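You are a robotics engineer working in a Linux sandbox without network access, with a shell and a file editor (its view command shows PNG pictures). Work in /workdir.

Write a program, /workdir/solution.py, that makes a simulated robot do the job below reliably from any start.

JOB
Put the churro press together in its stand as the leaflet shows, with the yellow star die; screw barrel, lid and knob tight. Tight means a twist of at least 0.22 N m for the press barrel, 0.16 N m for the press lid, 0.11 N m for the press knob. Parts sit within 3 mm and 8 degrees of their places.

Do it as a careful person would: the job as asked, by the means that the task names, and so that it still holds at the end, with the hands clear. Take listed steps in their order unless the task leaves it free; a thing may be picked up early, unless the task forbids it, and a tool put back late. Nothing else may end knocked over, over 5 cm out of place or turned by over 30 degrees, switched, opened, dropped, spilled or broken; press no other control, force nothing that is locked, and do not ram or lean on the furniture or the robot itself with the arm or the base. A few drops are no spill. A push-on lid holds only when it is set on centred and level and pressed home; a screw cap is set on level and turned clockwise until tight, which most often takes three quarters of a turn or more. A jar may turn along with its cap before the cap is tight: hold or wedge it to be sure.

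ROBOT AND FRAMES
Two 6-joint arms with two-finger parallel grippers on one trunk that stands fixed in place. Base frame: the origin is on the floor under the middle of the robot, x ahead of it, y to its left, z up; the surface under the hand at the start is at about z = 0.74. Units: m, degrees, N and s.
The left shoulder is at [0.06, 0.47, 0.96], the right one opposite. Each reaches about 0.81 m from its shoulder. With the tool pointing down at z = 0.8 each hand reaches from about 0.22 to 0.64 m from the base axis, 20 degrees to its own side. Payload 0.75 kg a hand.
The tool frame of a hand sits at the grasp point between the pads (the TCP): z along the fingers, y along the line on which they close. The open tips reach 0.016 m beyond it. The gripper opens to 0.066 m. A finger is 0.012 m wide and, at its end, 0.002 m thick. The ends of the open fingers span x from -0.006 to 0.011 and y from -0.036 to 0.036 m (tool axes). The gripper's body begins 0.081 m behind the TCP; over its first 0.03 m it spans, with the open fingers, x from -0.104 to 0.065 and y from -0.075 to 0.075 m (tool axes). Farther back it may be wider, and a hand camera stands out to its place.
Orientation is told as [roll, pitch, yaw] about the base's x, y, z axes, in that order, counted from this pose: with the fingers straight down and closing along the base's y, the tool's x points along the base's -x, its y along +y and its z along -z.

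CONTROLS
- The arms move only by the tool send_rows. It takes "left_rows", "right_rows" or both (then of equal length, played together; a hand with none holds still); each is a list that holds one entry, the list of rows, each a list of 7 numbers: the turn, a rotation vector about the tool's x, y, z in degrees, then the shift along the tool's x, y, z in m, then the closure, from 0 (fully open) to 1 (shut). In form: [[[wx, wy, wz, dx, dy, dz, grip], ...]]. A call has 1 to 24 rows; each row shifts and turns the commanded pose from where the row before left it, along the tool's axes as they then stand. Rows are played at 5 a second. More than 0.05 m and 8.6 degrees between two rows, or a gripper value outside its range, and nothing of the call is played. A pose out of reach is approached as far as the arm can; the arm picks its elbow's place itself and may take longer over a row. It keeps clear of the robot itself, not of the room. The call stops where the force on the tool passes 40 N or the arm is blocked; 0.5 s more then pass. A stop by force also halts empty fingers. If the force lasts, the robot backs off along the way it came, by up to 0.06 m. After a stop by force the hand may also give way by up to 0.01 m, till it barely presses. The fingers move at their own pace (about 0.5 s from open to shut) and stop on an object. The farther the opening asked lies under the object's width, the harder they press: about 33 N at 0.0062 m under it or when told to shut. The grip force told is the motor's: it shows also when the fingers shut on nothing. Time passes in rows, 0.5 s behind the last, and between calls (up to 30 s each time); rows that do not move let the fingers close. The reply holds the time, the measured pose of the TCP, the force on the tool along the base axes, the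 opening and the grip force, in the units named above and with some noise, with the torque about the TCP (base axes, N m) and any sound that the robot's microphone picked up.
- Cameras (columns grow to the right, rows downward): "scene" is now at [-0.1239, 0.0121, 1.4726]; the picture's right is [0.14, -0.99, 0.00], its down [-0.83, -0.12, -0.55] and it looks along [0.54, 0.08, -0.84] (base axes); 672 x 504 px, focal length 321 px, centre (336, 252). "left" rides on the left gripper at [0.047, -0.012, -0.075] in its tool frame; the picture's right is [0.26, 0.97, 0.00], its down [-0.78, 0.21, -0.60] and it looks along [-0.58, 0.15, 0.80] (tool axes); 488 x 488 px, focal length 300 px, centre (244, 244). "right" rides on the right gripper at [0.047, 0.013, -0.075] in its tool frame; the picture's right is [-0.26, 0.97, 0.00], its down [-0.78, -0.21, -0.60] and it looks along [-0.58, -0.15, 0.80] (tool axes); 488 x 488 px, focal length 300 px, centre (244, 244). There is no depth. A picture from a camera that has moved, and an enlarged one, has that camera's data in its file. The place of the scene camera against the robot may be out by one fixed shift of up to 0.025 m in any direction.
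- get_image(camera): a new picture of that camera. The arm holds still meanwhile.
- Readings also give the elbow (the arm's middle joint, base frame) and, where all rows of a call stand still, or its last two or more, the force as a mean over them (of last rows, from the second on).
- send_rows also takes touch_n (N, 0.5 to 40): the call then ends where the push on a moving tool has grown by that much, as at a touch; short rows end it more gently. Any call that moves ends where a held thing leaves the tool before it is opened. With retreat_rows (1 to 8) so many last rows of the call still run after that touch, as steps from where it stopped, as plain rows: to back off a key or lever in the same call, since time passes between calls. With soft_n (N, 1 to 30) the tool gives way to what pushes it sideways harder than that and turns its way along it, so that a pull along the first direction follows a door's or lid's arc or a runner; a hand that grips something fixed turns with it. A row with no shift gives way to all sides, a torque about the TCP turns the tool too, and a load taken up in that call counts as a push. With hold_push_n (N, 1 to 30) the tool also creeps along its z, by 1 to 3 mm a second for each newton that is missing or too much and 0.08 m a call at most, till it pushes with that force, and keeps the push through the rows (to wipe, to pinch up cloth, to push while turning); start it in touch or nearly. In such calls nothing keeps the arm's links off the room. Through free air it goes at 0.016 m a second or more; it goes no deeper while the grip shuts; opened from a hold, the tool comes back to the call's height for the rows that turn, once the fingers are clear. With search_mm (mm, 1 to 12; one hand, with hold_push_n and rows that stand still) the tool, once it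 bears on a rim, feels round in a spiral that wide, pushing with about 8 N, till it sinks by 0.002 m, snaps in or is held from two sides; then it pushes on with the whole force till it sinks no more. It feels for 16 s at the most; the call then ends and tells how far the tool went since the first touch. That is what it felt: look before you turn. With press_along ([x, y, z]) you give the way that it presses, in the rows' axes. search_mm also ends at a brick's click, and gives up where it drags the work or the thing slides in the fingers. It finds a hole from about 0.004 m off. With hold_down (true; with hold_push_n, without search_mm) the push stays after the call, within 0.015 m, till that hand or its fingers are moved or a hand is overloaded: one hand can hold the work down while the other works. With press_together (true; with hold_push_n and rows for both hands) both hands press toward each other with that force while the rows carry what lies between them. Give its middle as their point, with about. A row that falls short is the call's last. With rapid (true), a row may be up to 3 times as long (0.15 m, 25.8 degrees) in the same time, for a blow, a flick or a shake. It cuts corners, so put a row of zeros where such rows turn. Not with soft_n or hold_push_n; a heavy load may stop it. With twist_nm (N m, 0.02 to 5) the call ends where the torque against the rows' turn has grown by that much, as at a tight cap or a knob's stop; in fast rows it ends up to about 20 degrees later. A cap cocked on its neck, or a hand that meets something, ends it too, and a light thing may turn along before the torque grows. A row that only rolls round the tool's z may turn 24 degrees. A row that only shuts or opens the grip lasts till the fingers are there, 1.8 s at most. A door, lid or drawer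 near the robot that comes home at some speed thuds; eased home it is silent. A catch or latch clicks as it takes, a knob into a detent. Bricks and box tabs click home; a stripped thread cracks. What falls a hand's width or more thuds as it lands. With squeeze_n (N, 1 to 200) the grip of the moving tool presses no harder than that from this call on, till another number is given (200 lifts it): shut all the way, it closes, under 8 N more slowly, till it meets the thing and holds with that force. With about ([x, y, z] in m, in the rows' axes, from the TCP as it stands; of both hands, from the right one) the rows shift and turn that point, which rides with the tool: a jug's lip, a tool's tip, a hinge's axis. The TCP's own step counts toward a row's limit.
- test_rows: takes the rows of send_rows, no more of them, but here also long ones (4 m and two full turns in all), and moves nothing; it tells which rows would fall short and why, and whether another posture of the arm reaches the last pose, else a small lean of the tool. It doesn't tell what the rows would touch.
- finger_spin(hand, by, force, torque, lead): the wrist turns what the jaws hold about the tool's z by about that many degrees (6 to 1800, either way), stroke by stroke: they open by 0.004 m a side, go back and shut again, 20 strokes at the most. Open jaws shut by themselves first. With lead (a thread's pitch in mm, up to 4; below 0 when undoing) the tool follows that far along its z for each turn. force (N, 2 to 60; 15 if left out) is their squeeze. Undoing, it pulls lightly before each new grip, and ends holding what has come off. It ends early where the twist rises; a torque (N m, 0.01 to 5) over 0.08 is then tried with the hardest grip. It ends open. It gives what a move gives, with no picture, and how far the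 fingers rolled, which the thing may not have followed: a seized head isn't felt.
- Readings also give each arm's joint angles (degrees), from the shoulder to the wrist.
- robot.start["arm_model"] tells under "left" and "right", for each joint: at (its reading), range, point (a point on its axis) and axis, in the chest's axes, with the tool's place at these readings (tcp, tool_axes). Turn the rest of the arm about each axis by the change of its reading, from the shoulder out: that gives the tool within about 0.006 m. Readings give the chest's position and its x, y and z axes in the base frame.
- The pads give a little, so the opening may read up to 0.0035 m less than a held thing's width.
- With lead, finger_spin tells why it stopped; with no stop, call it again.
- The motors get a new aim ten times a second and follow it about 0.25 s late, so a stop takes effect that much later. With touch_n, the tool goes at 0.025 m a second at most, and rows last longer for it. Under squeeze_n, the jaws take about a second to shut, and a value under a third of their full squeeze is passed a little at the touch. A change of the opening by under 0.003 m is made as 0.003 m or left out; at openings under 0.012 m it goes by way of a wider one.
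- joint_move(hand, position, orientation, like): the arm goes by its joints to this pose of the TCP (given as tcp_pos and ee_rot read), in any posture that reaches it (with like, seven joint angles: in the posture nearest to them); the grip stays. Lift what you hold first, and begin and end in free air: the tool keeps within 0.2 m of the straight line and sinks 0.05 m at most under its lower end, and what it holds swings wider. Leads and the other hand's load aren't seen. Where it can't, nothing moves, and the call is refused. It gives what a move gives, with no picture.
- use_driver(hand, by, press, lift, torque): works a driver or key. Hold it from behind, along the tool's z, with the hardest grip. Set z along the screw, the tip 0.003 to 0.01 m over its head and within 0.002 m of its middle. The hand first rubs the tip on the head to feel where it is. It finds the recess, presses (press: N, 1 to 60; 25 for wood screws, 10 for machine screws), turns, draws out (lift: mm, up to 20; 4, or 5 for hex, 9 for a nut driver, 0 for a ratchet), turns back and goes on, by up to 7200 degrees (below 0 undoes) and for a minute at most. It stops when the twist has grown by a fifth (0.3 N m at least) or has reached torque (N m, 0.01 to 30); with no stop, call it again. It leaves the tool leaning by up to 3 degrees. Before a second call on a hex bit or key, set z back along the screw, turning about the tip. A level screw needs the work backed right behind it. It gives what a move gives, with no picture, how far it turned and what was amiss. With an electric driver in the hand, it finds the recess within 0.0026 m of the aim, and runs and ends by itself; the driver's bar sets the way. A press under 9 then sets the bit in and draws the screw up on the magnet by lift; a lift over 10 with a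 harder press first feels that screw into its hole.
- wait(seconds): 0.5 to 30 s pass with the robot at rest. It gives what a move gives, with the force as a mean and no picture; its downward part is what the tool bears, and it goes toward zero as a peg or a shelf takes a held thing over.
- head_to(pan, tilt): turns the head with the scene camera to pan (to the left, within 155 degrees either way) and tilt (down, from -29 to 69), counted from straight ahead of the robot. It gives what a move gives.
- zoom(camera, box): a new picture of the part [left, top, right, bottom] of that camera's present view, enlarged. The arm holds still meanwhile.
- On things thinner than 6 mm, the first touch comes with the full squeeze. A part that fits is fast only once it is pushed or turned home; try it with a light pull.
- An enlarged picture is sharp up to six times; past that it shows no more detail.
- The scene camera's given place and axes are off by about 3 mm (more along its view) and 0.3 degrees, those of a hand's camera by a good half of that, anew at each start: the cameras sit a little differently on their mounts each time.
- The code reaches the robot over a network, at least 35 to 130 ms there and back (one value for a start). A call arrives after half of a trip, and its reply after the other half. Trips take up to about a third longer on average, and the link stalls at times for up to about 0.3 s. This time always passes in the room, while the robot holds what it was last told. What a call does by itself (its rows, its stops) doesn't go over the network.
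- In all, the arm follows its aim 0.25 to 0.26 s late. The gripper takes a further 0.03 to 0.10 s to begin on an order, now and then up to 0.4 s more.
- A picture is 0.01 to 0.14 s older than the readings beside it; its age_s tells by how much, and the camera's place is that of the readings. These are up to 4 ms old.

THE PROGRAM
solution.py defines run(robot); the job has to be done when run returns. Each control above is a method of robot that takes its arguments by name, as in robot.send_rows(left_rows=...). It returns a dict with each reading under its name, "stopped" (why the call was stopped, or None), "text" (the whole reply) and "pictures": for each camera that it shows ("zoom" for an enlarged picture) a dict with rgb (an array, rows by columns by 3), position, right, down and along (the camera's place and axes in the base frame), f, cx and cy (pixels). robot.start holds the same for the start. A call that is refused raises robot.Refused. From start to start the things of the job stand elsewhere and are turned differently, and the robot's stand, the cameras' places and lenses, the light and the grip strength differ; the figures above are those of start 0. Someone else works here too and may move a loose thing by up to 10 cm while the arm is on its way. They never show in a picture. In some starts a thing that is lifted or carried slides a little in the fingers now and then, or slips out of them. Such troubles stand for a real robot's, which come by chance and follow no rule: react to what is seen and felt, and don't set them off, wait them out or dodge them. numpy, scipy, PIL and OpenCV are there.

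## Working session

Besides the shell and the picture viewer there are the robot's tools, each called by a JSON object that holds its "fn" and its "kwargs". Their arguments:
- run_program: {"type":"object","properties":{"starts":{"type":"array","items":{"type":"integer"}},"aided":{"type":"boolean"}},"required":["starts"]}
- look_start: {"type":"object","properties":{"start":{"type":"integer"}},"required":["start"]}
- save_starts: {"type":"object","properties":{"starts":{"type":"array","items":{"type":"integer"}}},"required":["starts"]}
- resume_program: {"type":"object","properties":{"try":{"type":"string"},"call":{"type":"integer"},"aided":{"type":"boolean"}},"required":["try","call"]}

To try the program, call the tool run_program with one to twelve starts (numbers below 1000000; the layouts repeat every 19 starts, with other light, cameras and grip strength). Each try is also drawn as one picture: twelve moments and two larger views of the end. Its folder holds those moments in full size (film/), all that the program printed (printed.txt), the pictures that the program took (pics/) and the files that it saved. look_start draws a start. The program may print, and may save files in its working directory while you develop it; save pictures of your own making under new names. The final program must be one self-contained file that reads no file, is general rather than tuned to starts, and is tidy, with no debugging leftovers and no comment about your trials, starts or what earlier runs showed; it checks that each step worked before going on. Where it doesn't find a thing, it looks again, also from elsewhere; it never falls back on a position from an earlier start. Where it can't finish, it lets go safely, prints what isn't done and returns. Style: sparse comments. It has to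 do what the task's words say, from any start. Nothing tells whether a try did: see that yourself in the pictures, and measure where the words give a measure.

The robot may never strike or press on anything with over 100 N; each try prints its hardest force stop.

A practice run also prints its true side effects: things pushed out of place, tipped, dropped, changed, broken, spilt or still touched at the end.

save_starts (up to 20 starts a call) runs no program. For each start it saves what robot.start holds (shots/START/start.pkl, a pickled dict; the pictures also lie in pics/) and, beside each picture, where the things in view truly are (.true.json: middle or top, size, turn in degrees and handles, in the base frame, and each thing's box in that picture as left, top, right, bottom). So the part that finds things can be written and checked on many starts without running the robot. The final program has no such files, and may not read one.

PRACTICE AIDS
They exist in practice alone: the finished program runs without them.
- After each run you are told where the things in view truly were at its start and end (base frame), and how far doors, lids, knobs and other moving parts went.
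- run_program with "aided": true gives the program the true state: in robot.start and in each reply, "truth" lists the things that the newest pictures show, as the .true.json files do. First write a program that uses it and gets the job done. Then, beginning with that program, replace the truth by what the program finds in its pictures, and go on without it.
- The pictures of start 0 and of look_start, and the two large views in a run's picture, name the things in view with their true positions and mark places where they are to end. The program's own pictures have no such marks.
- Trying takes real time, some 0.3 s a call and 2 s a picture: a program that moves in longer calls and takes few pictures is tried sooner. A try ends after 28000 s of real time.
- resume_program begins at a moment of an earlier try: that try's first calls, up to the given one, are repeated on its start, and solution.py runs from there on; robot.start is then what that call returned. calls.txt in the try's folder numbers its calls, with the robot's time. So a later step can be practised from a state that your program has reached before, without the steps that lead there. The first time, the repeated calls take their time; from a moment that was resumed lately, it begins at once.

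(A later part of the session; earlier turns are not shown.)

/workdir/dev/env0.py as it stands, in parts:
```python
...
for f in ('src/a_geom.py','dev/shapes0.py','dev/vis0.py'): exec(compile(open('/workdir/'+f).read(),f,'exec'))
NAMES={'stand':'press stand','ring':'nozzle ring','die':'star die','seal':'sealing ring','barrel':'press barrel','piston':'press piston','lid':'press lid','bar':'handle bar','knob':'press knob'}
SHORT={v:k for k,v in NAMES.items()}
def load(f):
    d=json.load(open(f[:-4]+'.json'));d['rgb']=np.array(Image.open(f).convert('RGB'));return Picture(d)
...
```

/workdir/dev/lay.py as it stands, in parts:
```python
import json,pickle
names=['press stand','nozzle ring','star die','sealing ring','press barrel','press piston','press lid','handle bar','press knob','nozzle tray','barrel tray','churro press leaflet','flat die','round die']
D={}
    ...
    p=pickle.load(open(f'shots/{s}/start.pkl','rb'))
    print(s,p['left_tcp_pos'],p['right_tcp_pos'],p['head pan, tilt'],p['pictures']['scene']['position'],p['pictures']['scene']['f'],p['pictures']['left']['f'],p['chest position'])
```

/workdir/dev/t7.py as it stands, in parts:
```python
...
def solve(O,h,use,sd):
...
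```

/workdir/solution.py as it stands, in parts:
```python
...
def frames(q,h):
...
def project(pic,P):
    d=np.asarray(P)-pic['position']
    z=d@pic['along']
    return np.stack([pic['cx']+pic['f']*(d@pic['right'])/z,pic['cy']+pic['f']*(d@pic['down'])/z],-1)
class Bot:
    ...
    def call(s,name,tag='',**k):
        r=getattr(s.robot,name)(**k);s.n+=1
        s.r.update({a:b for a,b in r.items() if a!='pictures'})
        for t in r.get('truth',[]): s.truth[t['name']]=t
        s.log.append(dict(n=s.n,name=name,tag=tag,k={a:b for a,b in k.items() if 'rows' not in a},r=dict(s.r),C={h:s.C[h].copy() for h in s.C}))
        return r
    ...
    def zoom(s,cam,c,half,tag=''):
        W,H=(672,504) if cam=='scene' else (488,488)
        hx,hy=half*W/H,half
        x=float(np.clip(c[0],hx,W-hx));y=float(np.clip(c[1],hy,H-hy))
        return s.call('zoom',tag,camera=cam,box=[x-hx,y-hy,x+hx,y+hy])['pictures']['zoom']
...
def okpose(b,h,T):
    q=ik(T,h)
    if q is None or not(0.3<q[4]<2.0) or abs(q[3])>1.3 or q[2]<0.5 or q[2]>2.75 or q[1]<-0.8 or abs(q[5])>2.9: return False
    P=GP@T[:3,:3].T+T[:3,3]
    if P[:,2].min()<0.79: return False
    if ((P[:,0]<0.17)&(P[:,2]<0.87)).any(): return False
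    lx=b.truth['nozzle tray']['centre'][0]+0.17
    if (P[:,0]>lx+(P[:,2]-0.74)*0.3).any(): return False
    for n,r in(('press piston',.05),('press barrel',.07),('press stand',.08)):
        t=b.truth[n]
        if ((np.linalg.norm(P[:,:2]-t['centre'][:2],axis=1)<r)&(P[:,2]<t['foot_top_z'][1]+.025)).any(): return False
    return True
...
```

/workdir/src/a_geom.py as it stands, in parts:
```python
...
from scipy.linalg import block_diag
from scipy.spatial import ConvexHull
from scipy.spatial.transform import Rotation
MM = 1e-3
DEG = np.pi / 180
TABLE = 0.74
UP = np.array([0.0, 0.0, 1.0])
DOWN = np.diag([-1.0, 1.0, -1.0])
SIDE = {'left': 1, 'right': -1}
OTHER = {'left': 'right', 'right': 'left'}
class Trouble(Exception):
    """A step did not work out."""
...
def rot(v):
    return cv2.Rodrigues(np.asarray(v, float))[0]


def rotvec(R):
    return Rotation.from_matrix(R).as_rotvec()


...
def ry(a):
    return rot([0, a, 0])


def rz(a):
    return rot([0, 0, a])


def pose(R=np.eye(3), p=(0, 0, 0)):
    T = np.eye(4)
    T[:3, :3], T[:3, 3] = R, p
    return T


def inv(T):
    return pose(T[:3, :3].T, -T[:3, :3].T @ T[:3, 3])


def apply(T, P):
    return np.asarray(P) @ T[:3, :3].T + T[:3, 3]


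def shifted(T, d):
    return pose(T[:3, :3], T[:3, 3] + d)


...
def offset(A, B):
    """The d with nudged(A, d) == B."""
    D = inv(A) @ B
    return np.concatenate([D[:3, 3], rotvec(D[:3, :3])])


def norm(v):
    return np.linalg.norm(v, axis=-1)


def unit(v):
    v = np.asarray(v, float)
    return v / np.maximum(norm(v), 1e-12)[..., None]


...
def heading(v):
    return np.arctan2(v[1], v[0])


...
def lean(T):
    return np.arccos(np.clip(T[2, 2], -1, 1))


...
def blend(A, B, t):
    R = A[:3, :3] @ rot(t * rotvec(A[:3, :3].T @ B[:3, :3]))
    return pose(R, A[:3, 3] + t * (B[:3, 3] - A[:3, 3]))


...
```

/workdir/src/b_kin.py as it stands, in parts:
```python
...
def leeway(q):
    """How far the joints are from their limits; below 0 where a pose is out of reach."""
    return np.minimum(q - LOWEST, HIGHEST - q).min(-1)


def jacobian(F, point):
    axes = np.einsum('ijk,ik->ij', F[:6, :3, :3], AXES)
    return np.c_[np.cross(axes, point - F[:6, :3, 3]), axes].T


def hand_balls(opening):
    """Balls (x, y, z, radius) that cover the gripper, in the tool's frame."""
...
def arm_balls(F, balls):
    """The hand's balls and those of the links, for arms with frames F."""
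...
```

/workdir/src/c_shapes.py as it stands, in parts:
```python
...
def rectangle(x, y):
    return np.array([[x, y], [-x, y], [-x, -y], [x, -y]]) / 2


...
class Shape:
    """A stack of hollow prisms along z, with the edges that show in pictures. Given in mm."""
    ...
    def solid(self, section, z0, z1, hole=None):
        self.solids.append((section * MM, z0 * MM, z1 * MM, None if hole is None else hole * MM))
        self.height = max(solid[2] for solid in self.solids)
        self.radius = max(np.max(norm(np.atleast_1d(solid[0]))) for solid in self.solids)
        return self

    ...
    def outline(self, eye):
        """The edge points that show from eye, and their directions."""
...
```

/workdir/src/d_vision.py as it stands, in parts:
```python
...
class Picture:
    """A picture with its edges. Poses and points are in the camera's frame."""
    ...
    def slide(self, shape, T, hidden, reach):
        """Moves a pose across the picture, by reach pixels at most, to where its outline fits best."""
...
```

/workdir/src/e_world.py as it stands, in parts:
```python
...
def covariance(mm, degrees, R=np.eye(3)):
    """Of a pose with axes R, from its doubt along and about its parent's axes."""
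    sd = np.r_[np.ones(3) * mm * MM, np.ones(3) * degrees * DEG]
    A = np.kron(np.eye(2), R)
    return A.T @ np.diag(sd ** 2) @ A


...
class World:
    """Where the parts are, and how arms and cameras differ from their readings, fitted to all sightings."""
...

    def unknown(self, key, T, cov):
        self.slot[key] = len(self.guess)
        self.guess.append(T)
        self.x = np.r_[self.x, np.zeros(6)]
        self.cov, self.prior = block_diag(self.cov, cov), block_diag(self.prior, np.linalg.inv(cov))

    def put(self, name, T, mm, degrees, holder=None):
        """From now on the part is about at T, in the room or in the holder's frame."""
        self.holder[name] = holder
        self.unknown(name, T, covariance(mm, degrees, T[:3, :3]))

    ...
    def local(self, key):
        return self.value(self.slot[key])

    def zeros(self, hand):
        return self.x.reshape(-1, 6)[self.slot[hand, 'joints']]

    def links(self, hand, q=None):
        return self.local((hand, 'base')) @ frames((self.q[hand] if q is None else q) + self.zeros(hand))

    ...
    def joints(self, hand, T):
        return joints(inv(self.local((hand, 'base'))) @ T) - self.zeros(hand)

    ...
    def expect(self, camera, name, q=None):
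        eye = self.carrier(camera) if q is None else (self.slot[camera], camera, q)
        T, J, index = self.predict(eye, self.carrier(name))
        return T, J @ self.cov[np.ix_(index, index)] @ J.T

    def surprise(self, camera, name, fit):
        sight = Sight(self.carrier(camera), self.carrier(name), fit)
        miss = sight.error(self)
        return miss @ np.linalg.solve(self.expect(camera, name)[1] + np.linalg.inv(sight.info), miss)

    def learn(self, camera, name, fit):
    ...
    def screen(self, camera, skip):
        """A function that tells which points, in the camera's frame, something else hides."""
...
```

```bash
cd /workdir && python3 - <<'EOF'
s=open('src/e_world.py').read()
s=s.replace('''    def unknown(self, key, T, cov):''','''    def read(self, reply):
        for hand in SIDE:
            R = Rotation.from_euler('xyz', reply[hand + '_ee_rot'], degrees=True).as_matrix() @ DOWN
            self.q[hand] = joints(inv(SHOULDER[hand]) @ pose(R, reply[hand + '_tcp_pos']))
            self.opening[hand] = reply[hand + '_gripper_width']

    def unknown(self, key, T, cov):''')
open('src/e_world.py','w').write(s)
EOF
cat > src/f_arm.py <<'EOF'
# -------------------------------------------------------------------- arms

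def friction(q):
    """How far each joint trails its aim while it moves."""
    return DEG * np.array([0.15, 0.5 + 1.1 * norm(frames(q)[4, :2, 3]), 0.42, 0.25, 0.25, 0.15])


def polyline(corners):
    steps = [np.linspace(a, b, 2 + int(abs(b - a)[:5].max() / (1.5 * DEG) + abs(b - a)[5] / (8 * DEG)))[1:]
             for a, b in zip(corners, corners[1:])]
    return np.vstack([corners[0], *steps])


class Arm:
    def __init__(self, robot, world, hand):
        self.robot, self.world, self.hand = robot, world, hand
        self.reply, self.aim, self.grip = robot.start, self.q, 0.0
        self.slack, self.bias, self.lost = np.zeros(6), np.zeros(6), False
        self.home = joints(pose(DOWN, [0.24, 0.02 * SIDE[hand], 0.12]))
        self.random = np.random.default_rng(0)

    @property
    def q(self):
        return self.world.q[self.hand]

    @property
    def tool(self):
        return self.world.tool(self.hand)

    @property
    def opening(self):
        return self.world.opening[self.hand]

    @property
    def twist(self):
        return float(np.dot(self.reply[self.hand + '_moment'], self.tool[:3, 2]))

    def call(self, control, **arguments):
        self.reply = getattr(self.robot, control)(**arguments)
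        self.world.read(self.reply)
        return self.reply

    def play(self, aims, **options):
        """Sends aims for the joints as rows; tells whether all were played."""
        T = frames(np.vstack([self.aim, aims]))[:, -1]
        steps = [offset(A, B).round(9) for A, B in zip(T, T[1:])]
        rows = [np.r_[np.degrees(d[3:]), d[:3], self.grip].tolist() for d in steps]
        self.aim = aims[-1]
        for first in range(0, len(rows), 24):
            reply = self.call('send_rows', **{self.hand + '_rows': [rows[first:first + 24]]}, **options)
            if reply['stopped'] or 'out of reach' in reply['text']:
                note('STOP', self.hand, reply['stopped'], extra_text(reply))
                self.lose_aim()
                return False
        return True

    def lose_aim(self):
        self.aim, self.slack, self.lost = self.q + self.bias, np.zeros(6), True

    def regain_aim(self):
        """After a stop the robot's own aim is unknown; a move to a given pose sets it again."""
        T = SHOULDER[self.hand] @ frames(self.q)[-1]
        aim, angles = self.q, Rotation.from_matrix(T[:3, :3] @ DOWN).as_euler('xyz', degrees=True)
        try:
            self.call('joint_move', hand=self.hand, position=T[:3, 3].tolist(), orientation=angles.tolist(),
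                      like=self.reply[self.hand + '_joint angles'])
        except self.robot.Refused as refusal:
            note('regain refused', refusal)
            return
        note('regained', np.degrees(self.q - aim))
        self.aim, self.slack, self.lost = aim, np.zeros(6), False

    def rest(self, rows=1, **options):
        self.play([self.aim] * rows, **options)

    def relax(self):
        """Takes back whatever push the arm has built up."""
        self.slack = self.slack / 2
        self.play([self.q + self.bias + self.slack * friction(self.q)])

    def open(self, opening=OPENING):
        self.grip = float(np.clip(1 - opening / OPENING, 0, 1))
        self.rest(2)

    def close(self, force):
        self.grip = 1.0
        self.rest(4, squeeze_n=force)

    def follow(self, path, pace=1.0, **options):
        T = frames(path)[:, -1]
        turn = np.arccos(np.clip(((T[1:, :3, :3] * T[:-1, :3, :3]).sum((1, 2)) - 1) / 2, -1, 1))
        cost = np.max([norm(np.diff(T[:, :3, 3], axis=0)) / 0.034, turn / (7 * DEG),
                       abs(np.diff(path, axis=0)).max(1) / (9 * DEG)], 0)
        clock = np.r_[0, np.cumsum(cost + 1e-9)] / pace
        ticks = np.arange(1, math.ceil(clock[-1]) + 3)
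        speed = np.minimum(np.minimum(ticks, ticks[::-1]), 3)
        path = np.stack([np.interp(np.cumsum(speed) / speed.sum() * clock[-1], clock, j) for j in path.T], 1)
        aims, extra = [], self.aim - self.q - self.slack * friction(self.q)
        for before, q in zip(np.vstack([self.q, path]), path):
            band = friction(q)
            self.slack = np.clip(self.slack + np.clip(8 * (q - before) / band, -0.9, 0.9), -1, 1)
            extra = extra * np.exp(-abs(q - before).max() / 0.5)
            aims.append(q + self.slack * band + extra)
        return self.play(aims + aims[-1:], **options)

    def clearance(self, q, skip=(), opening=None, load=None):
        """How near the arm, with what it holds or with load = (part, pose in hand), comes to anything."""
        world, other = self.world, OTHER[self.hand]
        balls, held = hand_balls(self.opening if opening is None else opening), world.held(self.hand)
        if load or held:
            held, inside = load or (held, world.local(held))
            skin = apply(inside, SHAPES[held].skin())
            balls = np.vstack([balls, np.c_[skin, np.zeros(len(skin))]]) if held not in skip else balls
        centres, radii = arm_balls(world.links(self.hand, q), balls)
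        theirs, sizes = arm_balls(world.links(other), hand_balls(world.opening[other]))
        few = (sizes > 0) | (np.arange(len(sizes)) % 7 == 0)
        apart = (cdist(centres.reshape(-1, 3), theirs[few]) - sizes[few]).min(1).reshape(centres.shape[:-1]) - radii
        return np.minimum(world.room(centres, radii, (*skip, held)), apart.min(-1))

    def route(self, goal, margin):
        """A path for the joints that keeps clear of everything."""
        def raised(q):
            T = self.world.tool(self.hand, q)
            lifted = [self.world.joints(self.hand, shifted(T, UP * z)) for z in (0.04, 0.09, 0.15, 0.22)]
            return [q, *np.clip(lifted, LOWEST, HIGHEST), np.r_[q[0], self.home[1:5], q[5]]]

        def length(corners):
            return norm(np.diff(corners, axis=0) * [1, 1, 0.8, 0.4, 0.4, 0.2]).sum()

        ends = np.array([self.q, goal])
        room, spots = self.clearance(ends), self.world.tool(self.hand, ends)[:, None, :3, 3]
        ways = [[self.q, a, b, goal] for a in raised(self.q) for b in raised(goal)]
        for way in ways * 6:
            middle = (way[1] + way[2]) / 2 + self.random.normal(0, [0.3, 0.3, 0.3, 0.4, 0.4, 0.8])
            ways.append([*way[:2], np.clip(middle, LOWEST, HIGHEST), *way[2:]])
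        for way in sorted(ways, key=lambda way: length(way) + 0.3 * len(way)):
            path = polyline(way)
            gone = norm(self.world.tool(self.hand, path)[:, :3, 3] - spots)
            if (self.clearance(path) > np.minimum((room[:, None] + 0.15 * gone).min(0) - 0.003, margin)).all():
                return path
        raise Trouble(f'the {self.hand} arm finds no clear way')

    def travel(self, goal, margin=0.02):
        if self.lost:
            self.regain_aim()
        if not self.follow(self.route(goal, margin), 0.8 if self.world.held(self.hand) else 1.0):
            raise Trouble(f'the {self.hand} arm was stopped on its way')
        self.bias = self.aim - self.q - self.slack * friction(self.q)
        note('  travel', self.hand, np.degrees(self.q).round(), 'miss', np.degrees(self.q - goal))

    def park(self):
        if abs(self.q - self.home).max() > 0.1:
            self.travel(self.home, 0.03)

    def line(self, goal):
        return self.world.joints(self.hand, np.array([blend(self.tool, goal, t) for t in np.linspace(0, 1, 20)]))

    def glide(self, goal, speed=0.05, **options):
        return self.follow(self.line(goal), speed / 0.17, **options)

    def miss(self, goal, point):
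        T = self.tool
        return np.r_[apply(goal, point) - apply(T, point), rotvec(goal[:3, :3] @ T[:3, :3].T)]

    def nudge(self, move, point):
        """A small move of a point of the tool. Shoulder and elbow stick, so they aren't reversed for a trifle."""
        F, weight = self.world.links(self.hand), np.array([1, 1, 0.3, 0.04, 0.04, 0.04])
        J = jacobian(F, apply(F[-1], point)) * weight[:, None]
        free = np.ones(6)
        for _ in range(3):
            dq = np.linalg.lstsq(J * free, move * weight, rcond=1e-6)[0] * free
            free[1:3] *= (dq[1:3] * self.slack[1:3] > 0) | (abs(dq[1:3]) > 0.35 * DEG)
        slack = np.where(abs(dq) > 0.045 * DEG, np.sign(dq), self.slack)
        aim = self.aim + dq + 0.7 * (slack - self.slack) * friction(self.q)
        self.slack = slack
        self.play([aim])

    def settle(self, goal, point=np.zeros(3), across=0.35 * MM, height=1.5 * MM):
        """Steers a point of the tool onto its place, by the readings."""
        for turn in range(14):
            miss = self.miss(goal, point)
            if norm(miss[:2]) < across * (1 + turn / 12) and abs(miss[2]) < height and norm(miss[3:]) < 0.8 * DEG:
                break
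            self.nudge(miss * [1, 1, abs(miss[2]) > height / 2, 1, 1, 1], point)
        self.bias = self.aim - self.q - self.slack * friction(self.q)
        note('  settle', turn, show(self.miss(goal, point)), 'bias', np.degrees(self.bias))

    def lower(self, goal, point, step=1.5 * MM, push=5 * MM):
        """Sinks toward goal in small steps, till it is there or bears on something; gives the way left."""
        pushed = 0.0
        for _ in range(80):
            miss = self.miss(goal, point)
            if miss[2] > -0.4 * MM or pushed > push:
                break
            down = min(step, -miss[2])
            self.nudge(np.r_[0.7 * miss[:2], -down, 0.4 * miss[3:]] * ([0, 0, 1, 0, 0, 0] if pushed > 2.5 * MM else 1), point)
            sunk = self.miss(goal, point)[2] - miss[2]
            pushed = max(0.0, pushed + down - 1.3 * max(sunk, 0))
            note('    lower', show(self.miss(goal, point)), 'pushed %.1f' % (pushed / MM), self.reply[self.hand + '_wrist_force'])
        return -self.miss(goal, point)[2]


EOF
cat > src/g_eyes.py <<'EOF'
# ----------------------------------------------------------------- looking

GOOD_FIT = {'stand': 0.6, 'ring': 0.6, 'die': 0.6, 'seal': 0.55, 'barrel': 0.55, 'piston': 0.5, 'lid': 0.55,
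            'bar': 0.6, 'knob': 0.55}


class Eyes:
    def __init__(self, robot, world):
        self.robot, self.world = robot, world
        self.focal = {camera: data['f'] for camera, data in robot.start['pictures'].items()}

    def face_table(self):
        self.robot.head_to(pan=5, tilt=52)
        self.robot.wait(seconds=0.5)
        data = self.robot.get_image(camera='scene')['pictures']['scene']
        R = Rotation.from_matrix(np.stack([data['right'], data['down'], data['along']], 1)).as_matrix()
        self.world.unknown('scene', pose(R, data['position']), covariance(12, 0.35))

    def picture(self, camera, points, margin):
        """A picture enlarged round points of the room; None where they are out of view."""
        P, frame, f = apply(inv(self.world.pose(camera)), points), FRAME[camera], self.focal[camera]
        P = P[P[:, 2] > 0.02]
        low = ((P[:, :2] - margin) / P[:, 2:] * f + frame / 2).min(0, initial=9e9).clip(0, frame)
        high = ((P[:, :2] + margin) / P[:, 2:] * f + frame / 2).max(0, initial=0).clip(0, frame)
        if (high - low).min() < 5:
            return None
        half = frame / 2 * np.clip(((high - low) / frame).max(), 1 / 6, 1)
        if half[0] > 0.45 * frame[0]:
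            return Picture(self.robot.get_image(camera=camera)['pictures'][camera])
        middle = np.clip((low + high) / 2, half, frame - half)
        box = np.r_[middle - half, middle + half].round(2).tolist()
        return Picture(self.robot.zoom(camera=camera, box=box)['pictures']['zoom'])

    def check(self, name, camera, reach=0.008):
        """Looks for a part within reach of where it should be, and learns from what it sees."""
        world, shape = self.world, SHAPES[name]
        T, cov = world.expect(camera, name)
        reach += 2 * np.sqrt(np.trace(cov[:3, :3]))
        picture = self.picture(camera, apply(world.pose(name), shape.skin()), reach)
        if picture is None:
            return False
        hidden, doubt = world.screen(camera, [name]), 2 * cov + covariance(1.5, 2)
        fit = picture.fit(shape, T, hidden, doubt)
        if fit.score < GOOD_FIT[name] + 0.2 or world.surprise(camera, name, fit) > 20:
            slid = picture.slide(shape, T, hidden, int(min(reach * picture.f / norm(T[:3, 3]), 200)))
            fit = max(fit, picture.fit(shape, slid, hidden, doubt + covariance(4, 5)), key=lambda fit: fit.score)
        note_fit(world, picture, camera, name, T, fit, hidden)
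        if fit.score < GOOD_FIT[name] or fit.share < 0.2:
            return False
        if world.surprise(camera, name, fit) > 40:
            holder = world.holder[name]
            seen = world.pose(camera) @ fit.T
            world.put(name, inv(world.tool(holder)) @ seen if holder else seen, 3, 3, holder)
        world.learn(camera, name, fit)
        return True

    def viewpoints(self, arm, point, count, tilt=40 * DEG, room=0.03):
        """Random postures from which the arm's camera looks at a point."""
        random, mount = arm.random, MOUNT[arm.hand]
        poses = []
        for _ in range(count):
            R = rot(np.r_[random.uniform(-tilt, tilt, 2), 0]) @ rz(random.uniform(-np.pi, np.pi)) @ DOWN
            ahead = unit(np.r_[random.uniform(-0.15, 0.15, 2), 1]) * random.uniform(0.17, 0.27)
            ray = rot([0, 0.3, 0]) @ mount[:3, :3] @ ahead
            poses.append(pose(R, point - R @ (mount[:3, 3] + ray)))
        q = self.world.joints(arm.hand, np.array(poses))
        q = q[leeway(q) > 0.05]
        return q[arm.clearance(q) > room] if len(q) else q

    def calibrate(self, arm, marks):
        """Looks at parts from the postures that tell most about how the arm differs from its readings."""
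        world, floor = self.world, covariance(0.25, 0.25)
        views = [(name, q) for name in marks for q in self.viewpoints(arm, world.pose(name)[:3, 3], 150, room=0.045)[:40]]

        def worth(view):
            cov = world.expect(arm.hand, *view)[1][:5, :5]
            return np.linalg.slogdet(np.eye(5) + np.linalg.solve(floor[:5, :5], cov))[1] - 0.4 * abs(view[1] - arm.q).max()

        seen = 0
        while views and seen < 10:
            name, q = views.pop(int(np.argmax([worth(view) for view in views])))
            arm.travel(q, 0.04)
            seen += self.check(name, arm.hand)


EOF
sed -i 's/^from scipy.spatial import ConvexHull/from scipy.spatial import ConvexHull\nfrom scipy.spatial.distance import cdist/' src/a_geom.py
cat > dev/z_dev.py <<'EOF'
# ---- development aids
import os, pickle, json, time, sys, traceback
np.set_printoptions(precision=2, suppress=True, linewidth=200)
cv2.setNumThreads(1)
NAMES={'stand':'press stand','ring':'nozzle ring','die':'star die','seal':'sealing ring','barrel':'press barrel','piston':'press piston','lid':'press lid','bar':'handle bar','knob':'press knob'}
class DEV: n=0; clock=0; truth={}; log=None; shots=0
def note(*a):
    if DEV.log is None: DEV.log=open('log.txt','a')
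    print('%4d %5.0f'%(DEV.n,DEV.clock),*a,file=DEV.log,flush=True)
def show(d): return '['+' '.join('%5.2f'%v for v in np.r_[d[:3]/MM,d[3:]/DEG])+']'
def where(T): return '(%.1f %.1f %.1f lean %.1f yaw %.0f)'%(*(T[:3,3]/MM),lean(T)/DEG,heading(T[:3,0])/DEG)
def extra_text(r):
    return ' | '.join(l for l in r['text'].split('\n') if not l.startswith(('clock','left_','right_','chest','head pan')))
def overlay(picture,name,T,hidden,img=None,col=(0,255,255)):
    if img is None: img=picture.rgb.copy()
    for p in picture.outline(SHAPES[name],T,hidden)[1]: cv2.circle(img,tuple(np.round(p*16).astype(int).tolist()),12,col,-1,cv2.LINE_AA,4)
    return img
def save_img(tag,img):
    os.makedirs('fit',exist_ok=True);cv2.imwrite('fit/%04d_%s.jpg'%(DEV.n,tag),img[...,::-1],[1,88])
def note_fit(world,picture,camera,name,T,fit,hidden):
    C=world.pose(camera);A,B=C@T,C@fit.T
    d=np.r_[B[:3,3]-A[:3,3],rotvec(B[:3,:3]@A[:3,:3].T)]
    note('  see %-6s %-5s score %.2f share %.2f chi %5.1f'%(name,camera,fit.score,fit.share,world.surprise(camera,name,fit)),show(d),where(B))
    save_img(camera+'_'+name,overlay(picture,name,fit.T,hidden))
class Spy:
    def __init__(s,robot): s._r=robot;s.start=robot.start;s.Refused=robot.Refused;s.see(robot.start)
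    def see(s,r):
        DEV.clock=r.get('clock',DEV.clock)
        for t in r.get('truth',[]) or []: DEV.truth[t['name']]=dict(t,n=DEV.n)
    def __getattr__(s,name):
        if name.startswith('_'): raise AttributeError(name)
        def f(**k):
            DEV.n+=1;r=getattr(s._r,name)(**k);s.see(r)
            x=extra_text(r) if 'clock' in r else ''
            if 'ound' in x or 'heard' in x: note('SOUND',x)
            return r
        return f
    def __reduce__(s): return (int,())
def truth(name):
    t=DEV.truth.get(NAMES.get(name,name))
    return t and 'TRUE %s @%d %s yaw %s tilt %s z %s'%(name,t['n'],t['centre'],t['yaw'],t['tilt'],t['foot_top_z'])
def true_pose(name):
    t=DEV.truth[NAMES.get(name,name)]
    return pose(rz(t['yaw']*DEG),[*t['centre'][:2],t['centre'][2]-t['size'][2]/2])
def start_number(): return int(os.getcwd().split('start')[-1].split('_')[0])
def truth_world(world):
    for t in json.load(open([f for f in __import__('glob').glob('/workdir/shots/%d/pics/*scene*.true.json'%(start_number()%19))][0]))['things']: DEV.truth.setdefault(t['name'],dict(t,n=0))
    for n in NAMES:
        if n=='stand': world.put(n,pose(true_pose(n)[:3,:3],[*true_pose(n)[:2,3],TABLE]),[5,5,.1],[.05,.05,2])
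        else: world.put(n,true_pose(n),5,8 if n=='die' else 1)
    for n in('nozzle tray','barrel tray'): world.fixtures[n]=(Shape().solid(rectangle(260,200),0,5.5).solid(rectangle(260,200),0,18,rectangle(250,190)),true_pose(n))
    T=true_pose('nozzle tray')
    for y in(-.08,.08): world.fixtures['die%f'%y]=(SHAPES['die'],shifted(T,[-.045,y,.009]))
    world.fixtures['platform']=(Shape().solid(rectangle(600,1400),0,105),pose(p=[-.13,0,TABLE]))
    L=Shape().solid(rectangle(200,900),0,310);L.zone=True
    world.fixtures['leaflet']=(L,pose(ry(.38),[T[0,3]+.16,T[1,3]-.28,TABLE])@pose(p=[.1,0,0]))
    L=Shape().solid(rectangle(280,280),0,85);L.zone=True
    world.fixtures['basket']=(L,pose(p=[T[0,3]+.26,T[1,3]+.245,TABLE]))
EOF
cat > dev/build.py <<'EOF'
import sys,glob,re
src=''.join(open(f).read() for f in sorted(glob.glob('/workdir/src/*.py')))
if sys.argv[1]=='final':
    out='\n'.join(l for l in src.split('\n') if not re.match(r'\s*note(_\w+)?\(',l))
    out=out.replace(' as refusal:',':').rstrip('\n')+'\n'
else:
    out="import os\nos.environ['OPENBLAS_NUM_THREADS']='1'\n"+src+open('/workdir/dev/z_dev.py').read()+''.join(open('/workdir/dev/'+f).read() for f in sys.argv[1:])
compile(out,'solution.py','exec')
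open('/workdir/solution.py','w').write(out);print(len(out.split('\n')),'lines')
EOF
cat > dev/x1.py <<'EOF'
GR={'ring':(18.5,10.8,51,0),'die':(15.6,13.9,40.8,0),'seal':(2.45,14.75,2.9,18.9),'barrel':(122,0,47.1,0),'piston':(160,0,10.6,0),'lid':(7,9,55.8,0),'bar':(8,6,21.8,0),'knob':(18.5,6,29.7,0)}
def yaws(name): return np.radians(np.arange(0,360,{'ring':60,'bar':180}.get(name,15)))
def grasp(name,psi,tilt=0):
    zg,c,w,off=GR[name]
    return pose(rz(psi),UP*zg*MM)@pose(ry(tilt)@DOWN,[0,off*MM,0])@pose(p=[0,0,-c*MM])
def pick(eyes,arm,name,force=20):
    w=arm.world;op=min(OPENING,GR[name][2]*MM+.018);back=pose(p=[0,0,-.05])
    for attempt in range(4):
        T=w.pose(name);Gs=np.array([grasp(name,a) for a in yaws(name)]);q=w.joints(arm.hand,T@Gs);qh=w.joints(arm.hand,T@Gs@back)
        c=np.minimum(arm.clearance(q,[name],op),arm.clearance(qh,[name],OPENING)-.01)
        cost=abs(q[:,5])*.3-np.minimum(c,.008)*300+100*(np.minimum(leeway(q),leeway(qh))<0)
        i=cost.argmin();note('PICK',name,'clear %.1f'%(c[i]/MM),'leeway',leeway(q[i]),np.degrees(q[i]),truth(name))
        if cost[i]>50: raise Trouble('reach')
        arm.open();arm.travel(qh[i]);ok=eyes.check(name,arm.hand)
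        if not ok: eyes.check(name,'scene',.1);w.put(name,true_pose(name),3,3);continue
        if norm(w.pose(name)[:3,3]-T[:3,3])<.008: break
    goal=w.pose(name)@Gs[i];tip=UP*GR[name][1]*MM
    arm.open(op);arm.glide(shifted(goal,UP*.02));arm.glide(shifted(goal,UP*.006),.02);arm.settle(shifted(goal,UP*.006),tip,height=.003)
    arm.lower(goal,tip,step=.002);arm.close(force)
    note('closed',name,arm.opening/MM,arm.reply[arm.hand+'_grip_force'],show(arm.miss(goal,tip)))
    w.put(name,inv(arm.tool)@w.pose(name),1,2,arm.hand)
    arm.glide(shifted(goal,UP*.04));eyes.check(name,arm.hand)
    note('lifted',name,arm.opening/MM,'in hand',show(offset(inv(Gs[i]),w.local(name))),truth(name))
def hover(eyes,arm,name,z,q6=0):
    w=arm.world;S=w.pose('stand')
    Ds=np.array([pose(rz(a),UP*z) for a in yaws(name)]);q=w.joints(arm.hand,shifted(S,UP*.025)@Ds@inv(w.local(name)))
    i=(abs(q[:,5]-q6)+100*(leeway(q)<0)).argmin();note('HOVER',name,np.degrees(q[i]))
    arm.travel(q[i]);eyes.check('stand','scene');eyes.check(name,'scene');eyes.check('stand',arm.hand);eyes.check(name,arm.hand)
    L=w.local(name);R=Ds[i][:3,:3]
    at=lambda z:w.pose('stand')@pose(R,UP*z)@inv(L)
    arm.glide(at(z+.006),.03);arm.settle(at(z+.005),L[:3,3],height=.002)
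    return at,L[:3,3]
def release(eyes,arm,name,z,by=.01):
    w=arm.world;T=w.pose(name);arm.relax();arm.open(arm.opening+by)
    T[2,3]=TABLE+z;w.put(name,T,2,3)
    arm.glide(shifted(arm.tool,UP*(.06 if name=='piston' else .04)));arm.open();eyes.check(name,arm.hand)
    note('PLACED',name,show(offset(w.pose('stand'),w.pose(name))),truth(name),truth('stand'))
def setup(robot,hands):
    robot=Spy(robot);world=World();world.read(robot.start);arms={h:Arm(robot,world,h) for h in SIDE};eyes=Eyes(robot,world)
    truth_world(world)
    for a in arms.values(): a.park()
    eyes.face_table()
    for n in NAMES: eyes.check(n,'scene')
    for h in hands:
        eyes.calibrate(arms[h],['stand','ring','die','seal','bar','lid']);arms[h].park()
        note('CAL',np.degrees(world.zeros(h)),show(world.x.reshape(-1,6)[world.slot[h,'base']]),show(world.x.reshape(-1,6)[world.slot[h]]),time.process_time())
    return robot,world,arms,eyes
EOF
cat > dev/x2.py <<'EOF'
def run(robot):
    try:
        robot,world,arms,eyes=setup(robot,['left']);a=arms['left']
        pick(eyes,a,'ring');at,p=hover(eyes,a,'ring',.0506);note('left',a.lower(at(.037),p)/MM);release(eyes,a,'ring',.0398)
        pick(eyes,a,'die');at,p=hover(eyes,a,'die',.0636-.0097);note('left',a.lower(at(.0636-.0135+.0005),p)/MM);release(eyes,a,'die',.033)
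        pick(eyes,a,'seal',8);at,p=hover(eyes,a,'seal',.0636);note('left',a.lower(at(.0636-.0012),p)/MM);release(eyes,a,'seal',.0508)
    except Exception: note(traceback.format_exc());print(traceback.format_exc())
EOF
python3 dev/build.py x1.py x2.py
```

```text
1022 lines
```

{"fn": "run_program", "kwargs": {"starts": [5,10,18,4], "aided": true}}

```text
start 5: the program ran to its end; ended at 217 s after 189 calls; force stops 0; side effects: none; picture: runs/010_start5/film.png
truly, at the start (base frame, m): press stand middle [0.373, 0.21, 0.765], turned -86.0 degrees; nozzle ring middle [0.37, 0.362, 0.758], turned 158.0 degrees; star die middle [0.355, 0.535, 0.755], turned -2.0 degrees; sealing ring middle [0.383, 0.48, 0.756], turned -90.0 degrees; press piston middle [0.386, -0.075, 0.844], turned -23.0 degrees; handle bar middle [0.288, -0.01, 0.754], turned -90.0 degrees; press barrel middle [0.339, 0.041, 0.811], turned 171.0 degrees; press lid middle [0.397, -0.224, 0.751], turned 56.0 degrees; press knob middle [0.264, -0.157, 0.759], turned -132.0 degrees; barrel tray middle [0.338, -0.05, 0.749], turned -90.0 degrees; flat die middle [0.293, 0.35, 0.758], turned -90.0 degrees; nozzle tray middle [0.338, 0.43, 0.749], turned -90.0 degrees; round die middle [0.293, 0.51, 0.758], turned -90.0 degrees; churro press leaflet middle [0.635, 0.152, 0.873], turned -94.0 degrees
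truly, at the end (base frame, m): press stand middle [0.373, 0.21, 0.765], turned -86.0 degrees; nozzle ring middle [0.374, 0.211, 0.792], turned 154.0 degrees; star die middle [0.373, 0.212, 0.783], turned -134.0 degrees; sealing ring middle [0.373, 0.212, 0.794], turned -139.0 degrees; press piston middle [0.386, -0.075, 0.844], turned -23.0 degrees; handle bar middle [0.288, -0.01, 0.754], turned -90.0 degrees; press barrel middle [0.339, 0.041, 0.811], turned 171.0 degrees; press lid middle [0.397, -0.224, 0.751], turned 56.0 degrees; press knob middle [0.264, -0.157, 0.759], turned -132.0 degrees; flat die middle [0.293, 0.353, 0.758], turned -90.0 degrees; nozzle tray middle [0.338, 0.433, 0.749], turned -90.0 degrees; churro press leaflet middle [0.635, 0.152, 0.873], turned -94.0 degrees; barrel tray middle [0.338, -0.05, 0.749], turned -90.0 degrees; round die middle [0.292, 0.512, 0.758], turned -90.0 degrees

start 10: the program ran to its end; ended at 187 s after 160 calls; force stops 0; side effects: none; picture: runs/010_start10/film.png
truly, at the start (base frame, m): press stand middle [0.341, 0.147, 0.765], turned -69.0 degrees; nozzle ring middle [0.383, 0.32, 0.758], turned -90.0 degrees; star die middle [0.293, 0.38, 0.758], turned -90.0 degrees; sealing ring middle [0.383, 0.43, 0.756], turned -90.0 degrees; press piston middle [0.208, -0.12, 0.838], turned -11.0 degrees; handle bar middle [0.226, 0.018, 0.748], turned -89.0 degrees; press barrel middle [0.317, -0.009, 0.768], turned 172.0 degrees; press lid middle [0.383, -0.1, 0.757], turned -90.0 degrees; press knob middle [0.42, -0.216, 0.759], turned 155.0 degrees; nozzle tray middle [0.338, 0.38, 0.749], turned -90.0 degrees; flat die middle [0.293, 0.3, 0.758], turned -90.0 degrees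; round die middle [0.293, 0.46, 0.758], turned -90.0 degrees; churro press leaflet middle [0.638, 0.14, 0.873], turned -90.0 degrees; barrel tray middle [0.338, -0.1, 0.749], turned -90.0 degrees; yellow t-shirt middle [0.591, 0.618, 0.777], its own corners (two of the hem, then the upper outer ends) [[0.588, 0.622, 0.769], [0.597, 0.613, 0.746], [0.612, 0.687, 0.746], [0.602, 0.538, 0.766]], the middle of its top edge [0.653, 0.622, 0.75], 21% lying open; white wash basket middle [0.598, 0.625, 0.78], turned 0.0 degrees
truly, at the end (base frame, m): press stand middle [0.341, 0.147, 0.765], turned -69.0 degrees; nozzle ring middle [0.341, 0.147, 0.792], turned -129.0 degrees; star die middle [0.341, 0.148, 0.783], turned -130.0 degrees; sealing ring middle [0.342, 0.148, 0.794], turned -140.0 degrees; press piston middle [0.208, -0.12, 0.838], turned -11.0 degrees; handle bar middle [0.226, 0.018, 0.748], turned -89.0 degrees; press barrel middle [0.317, -0.009, 0.768], turned 172.0 degrees; press lid middle [0.383, -0.1, 0.757], turned -90.0 degrees; press knob middle [0.42, -0.216, 0.759], turned 155.0 degrees; flat die middle [0.294, 0.301, 0.758], turned -90.0 degrees; nozzle tray middle [0.338, 0.382, 0.749], turned -90.0 degrees; churro press leaflet middle [0.638, 0.14, 0.873], turned -90.0 degrees; barrel tray middle [0.338, -0.1, 0.749], turned -90.0 degrees; round die middle [0.293, 0.461, 0.758], turned -90.0 degrees

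start 18: the program ran to its end; ended at 194 s after 158 calls; force stops 0; side effects: none; picture: runs/010_start18/film.png
truly, at the start (base frame, m): press stand middle [0.367, 0.139, 0.765], turned -20.0 degrees; nozzle ring middle [0.419, 0.36, 0.758], turned -162.0 degrees; star die middle [0.343, 0.38, 0.758], turned -90.0 degrees; sealing ring middle [0.433, 0.43, 0.756], turned -90.0 degrees; press piston middle [0.507, -0.199, 0.838], turned -159.0 degrees; handle bar middle [0.338, -0.06, 0.754], turned -90.0 degrees; press barrel middle [0.431, 0.002, 0.811], turned -146.0 degrees; press lid middle [0.466, -0.284, 0.751], turned 160.0 degrees; press knob middle [0.305, -0.174, 0.759], turned -26.0 degrees; barrel tray middle [0.388, -0.1, 0.749], turned -90.0 degrees; flat die middle [0.343, 0.3, 0.758], turned -90.0 degrees; nozzle tray middle [0.388, 0.38, 0.749], turned -90.0 degrees; round die middle [0.343, 0.46, 0.758], turned -90.0 degrees; churro press leaflet middle [0.687, 0.09, 0.873], turned -100.0 degrees
truly, at the end (base frame, m): press stand middle [0.367, 0.139, 0.765], turned -20.0 degrees; nozzle ring middle [0.367, 0.139, 0.792], turned -140.0 degrees; star die middle [0.367, 0.138, 0.783], turned -125.0 degrees; sealing ring middle [0.367, 0.14, 0.794], turned -144.0 degrees; press piston middle [0.507, -0.199, 0.838], turned -159.0 degrees; handle bar middle [0.338, -0.06, 0.754], turned -90.0 degrees; press barrel middle [0.431, 0.002, 0.811], turned -146.0 degrees; press lid middle [0.466, -0.284, 0.751], turned 160.0 degrees; press knob middle [0.305, -0.174, 0.759], turned -26.0 degrees; flat die middle [0.342, 0.3, 0.758], turned -90.0 degrees; nozzle tray middle [0.387, 0.38, 0.749], turned -90.0 degrees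; barrel tray middle [0.388, -0.1, 0.749], turned -90.0 degrees; churro press leaflet middle [0.687, 0.09, 0.873], turned -100.0 degrees; round die middle [0.342, 0.46, 0.758], turned -90.0 degrees

start 4: the program ran to its end; ended at 206 s after 168 calls; force stops 0; side effects: none; picture: runs/010_start4/film.png
truly, at the start (base frame, m): press stand middle [0.377, 0.08, 0.765], turned -173.0 degrees; nozzle ring middle [0.503, 0.302, 0.758], turned 176.0 degrees; star die middle [0.31, 0.349, 0.749], turned 72.0 degrees; sealing ring middle [0.483, 0.38, 0.756], turned -90.0 degrees; press piston middle [0.52, -0.327, 0.838], turned 138.0 degrees; handle bar middle [0.383, -0.084, 0.754], turned 107.0 degrees; press barrel middle [0.491, -0.061, 0.811], turned -90.0 degrees; press lid middle [0.487, -0.146, 0.757], turned -90.0 degrees; press knob middle [0.347, -0.331, 0.753], turned 36.0 degrees; barrel tray middle [0.442, -0.146, 0.749], turned -90.0 degrees; flat die middle [0.393, 0.25, 0.758], turned -90.0 degrees; nozzle tray middle [0.438, 0.33, 0.749], turned -90.0 degrees
truly, at the end (base frame, m): press stand middle [0.377, 0.08, 0.765], turned -173.0 degrees; nozzle ring middle [0.377, 0.08, 0.792], turned 125.0 degrees; star die middle [0.378, 0.08, 0.783], turned 37.0 degrees; sealing ring middle [0.376, 0.08, 0.794], turned -139.0 degrees; press piston middle [0.52, -0.327, 0.838], turned 138.0 degrees; handle bar middle [0.383, -0.084, 0.754], turned 107.0 degrees; press barrel middle [0.491, -0.061, 0.811], turned -90.0 degrees; press lid middle [0.487, -0.146, 0.757], turned -90.0 degrees; press knob middle [0.347, -0.331, 0.753], turned 36.0 degrees; flat die middle [0.393, 0.25, 0.758], turned -90.0 degrees; barrel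 tray middle [0.442, -0.146, 0.749], turned -90.0 degrees; nozzle tray middle [0.438, 0.33, 0.749], turned -90.0 degrees; round die middle [0.393, 0.41, 0.758], turned -90.0 degrees; churro press leaflet middle [0.731, -0.008, 0.873], turned -105.0 degrees
```

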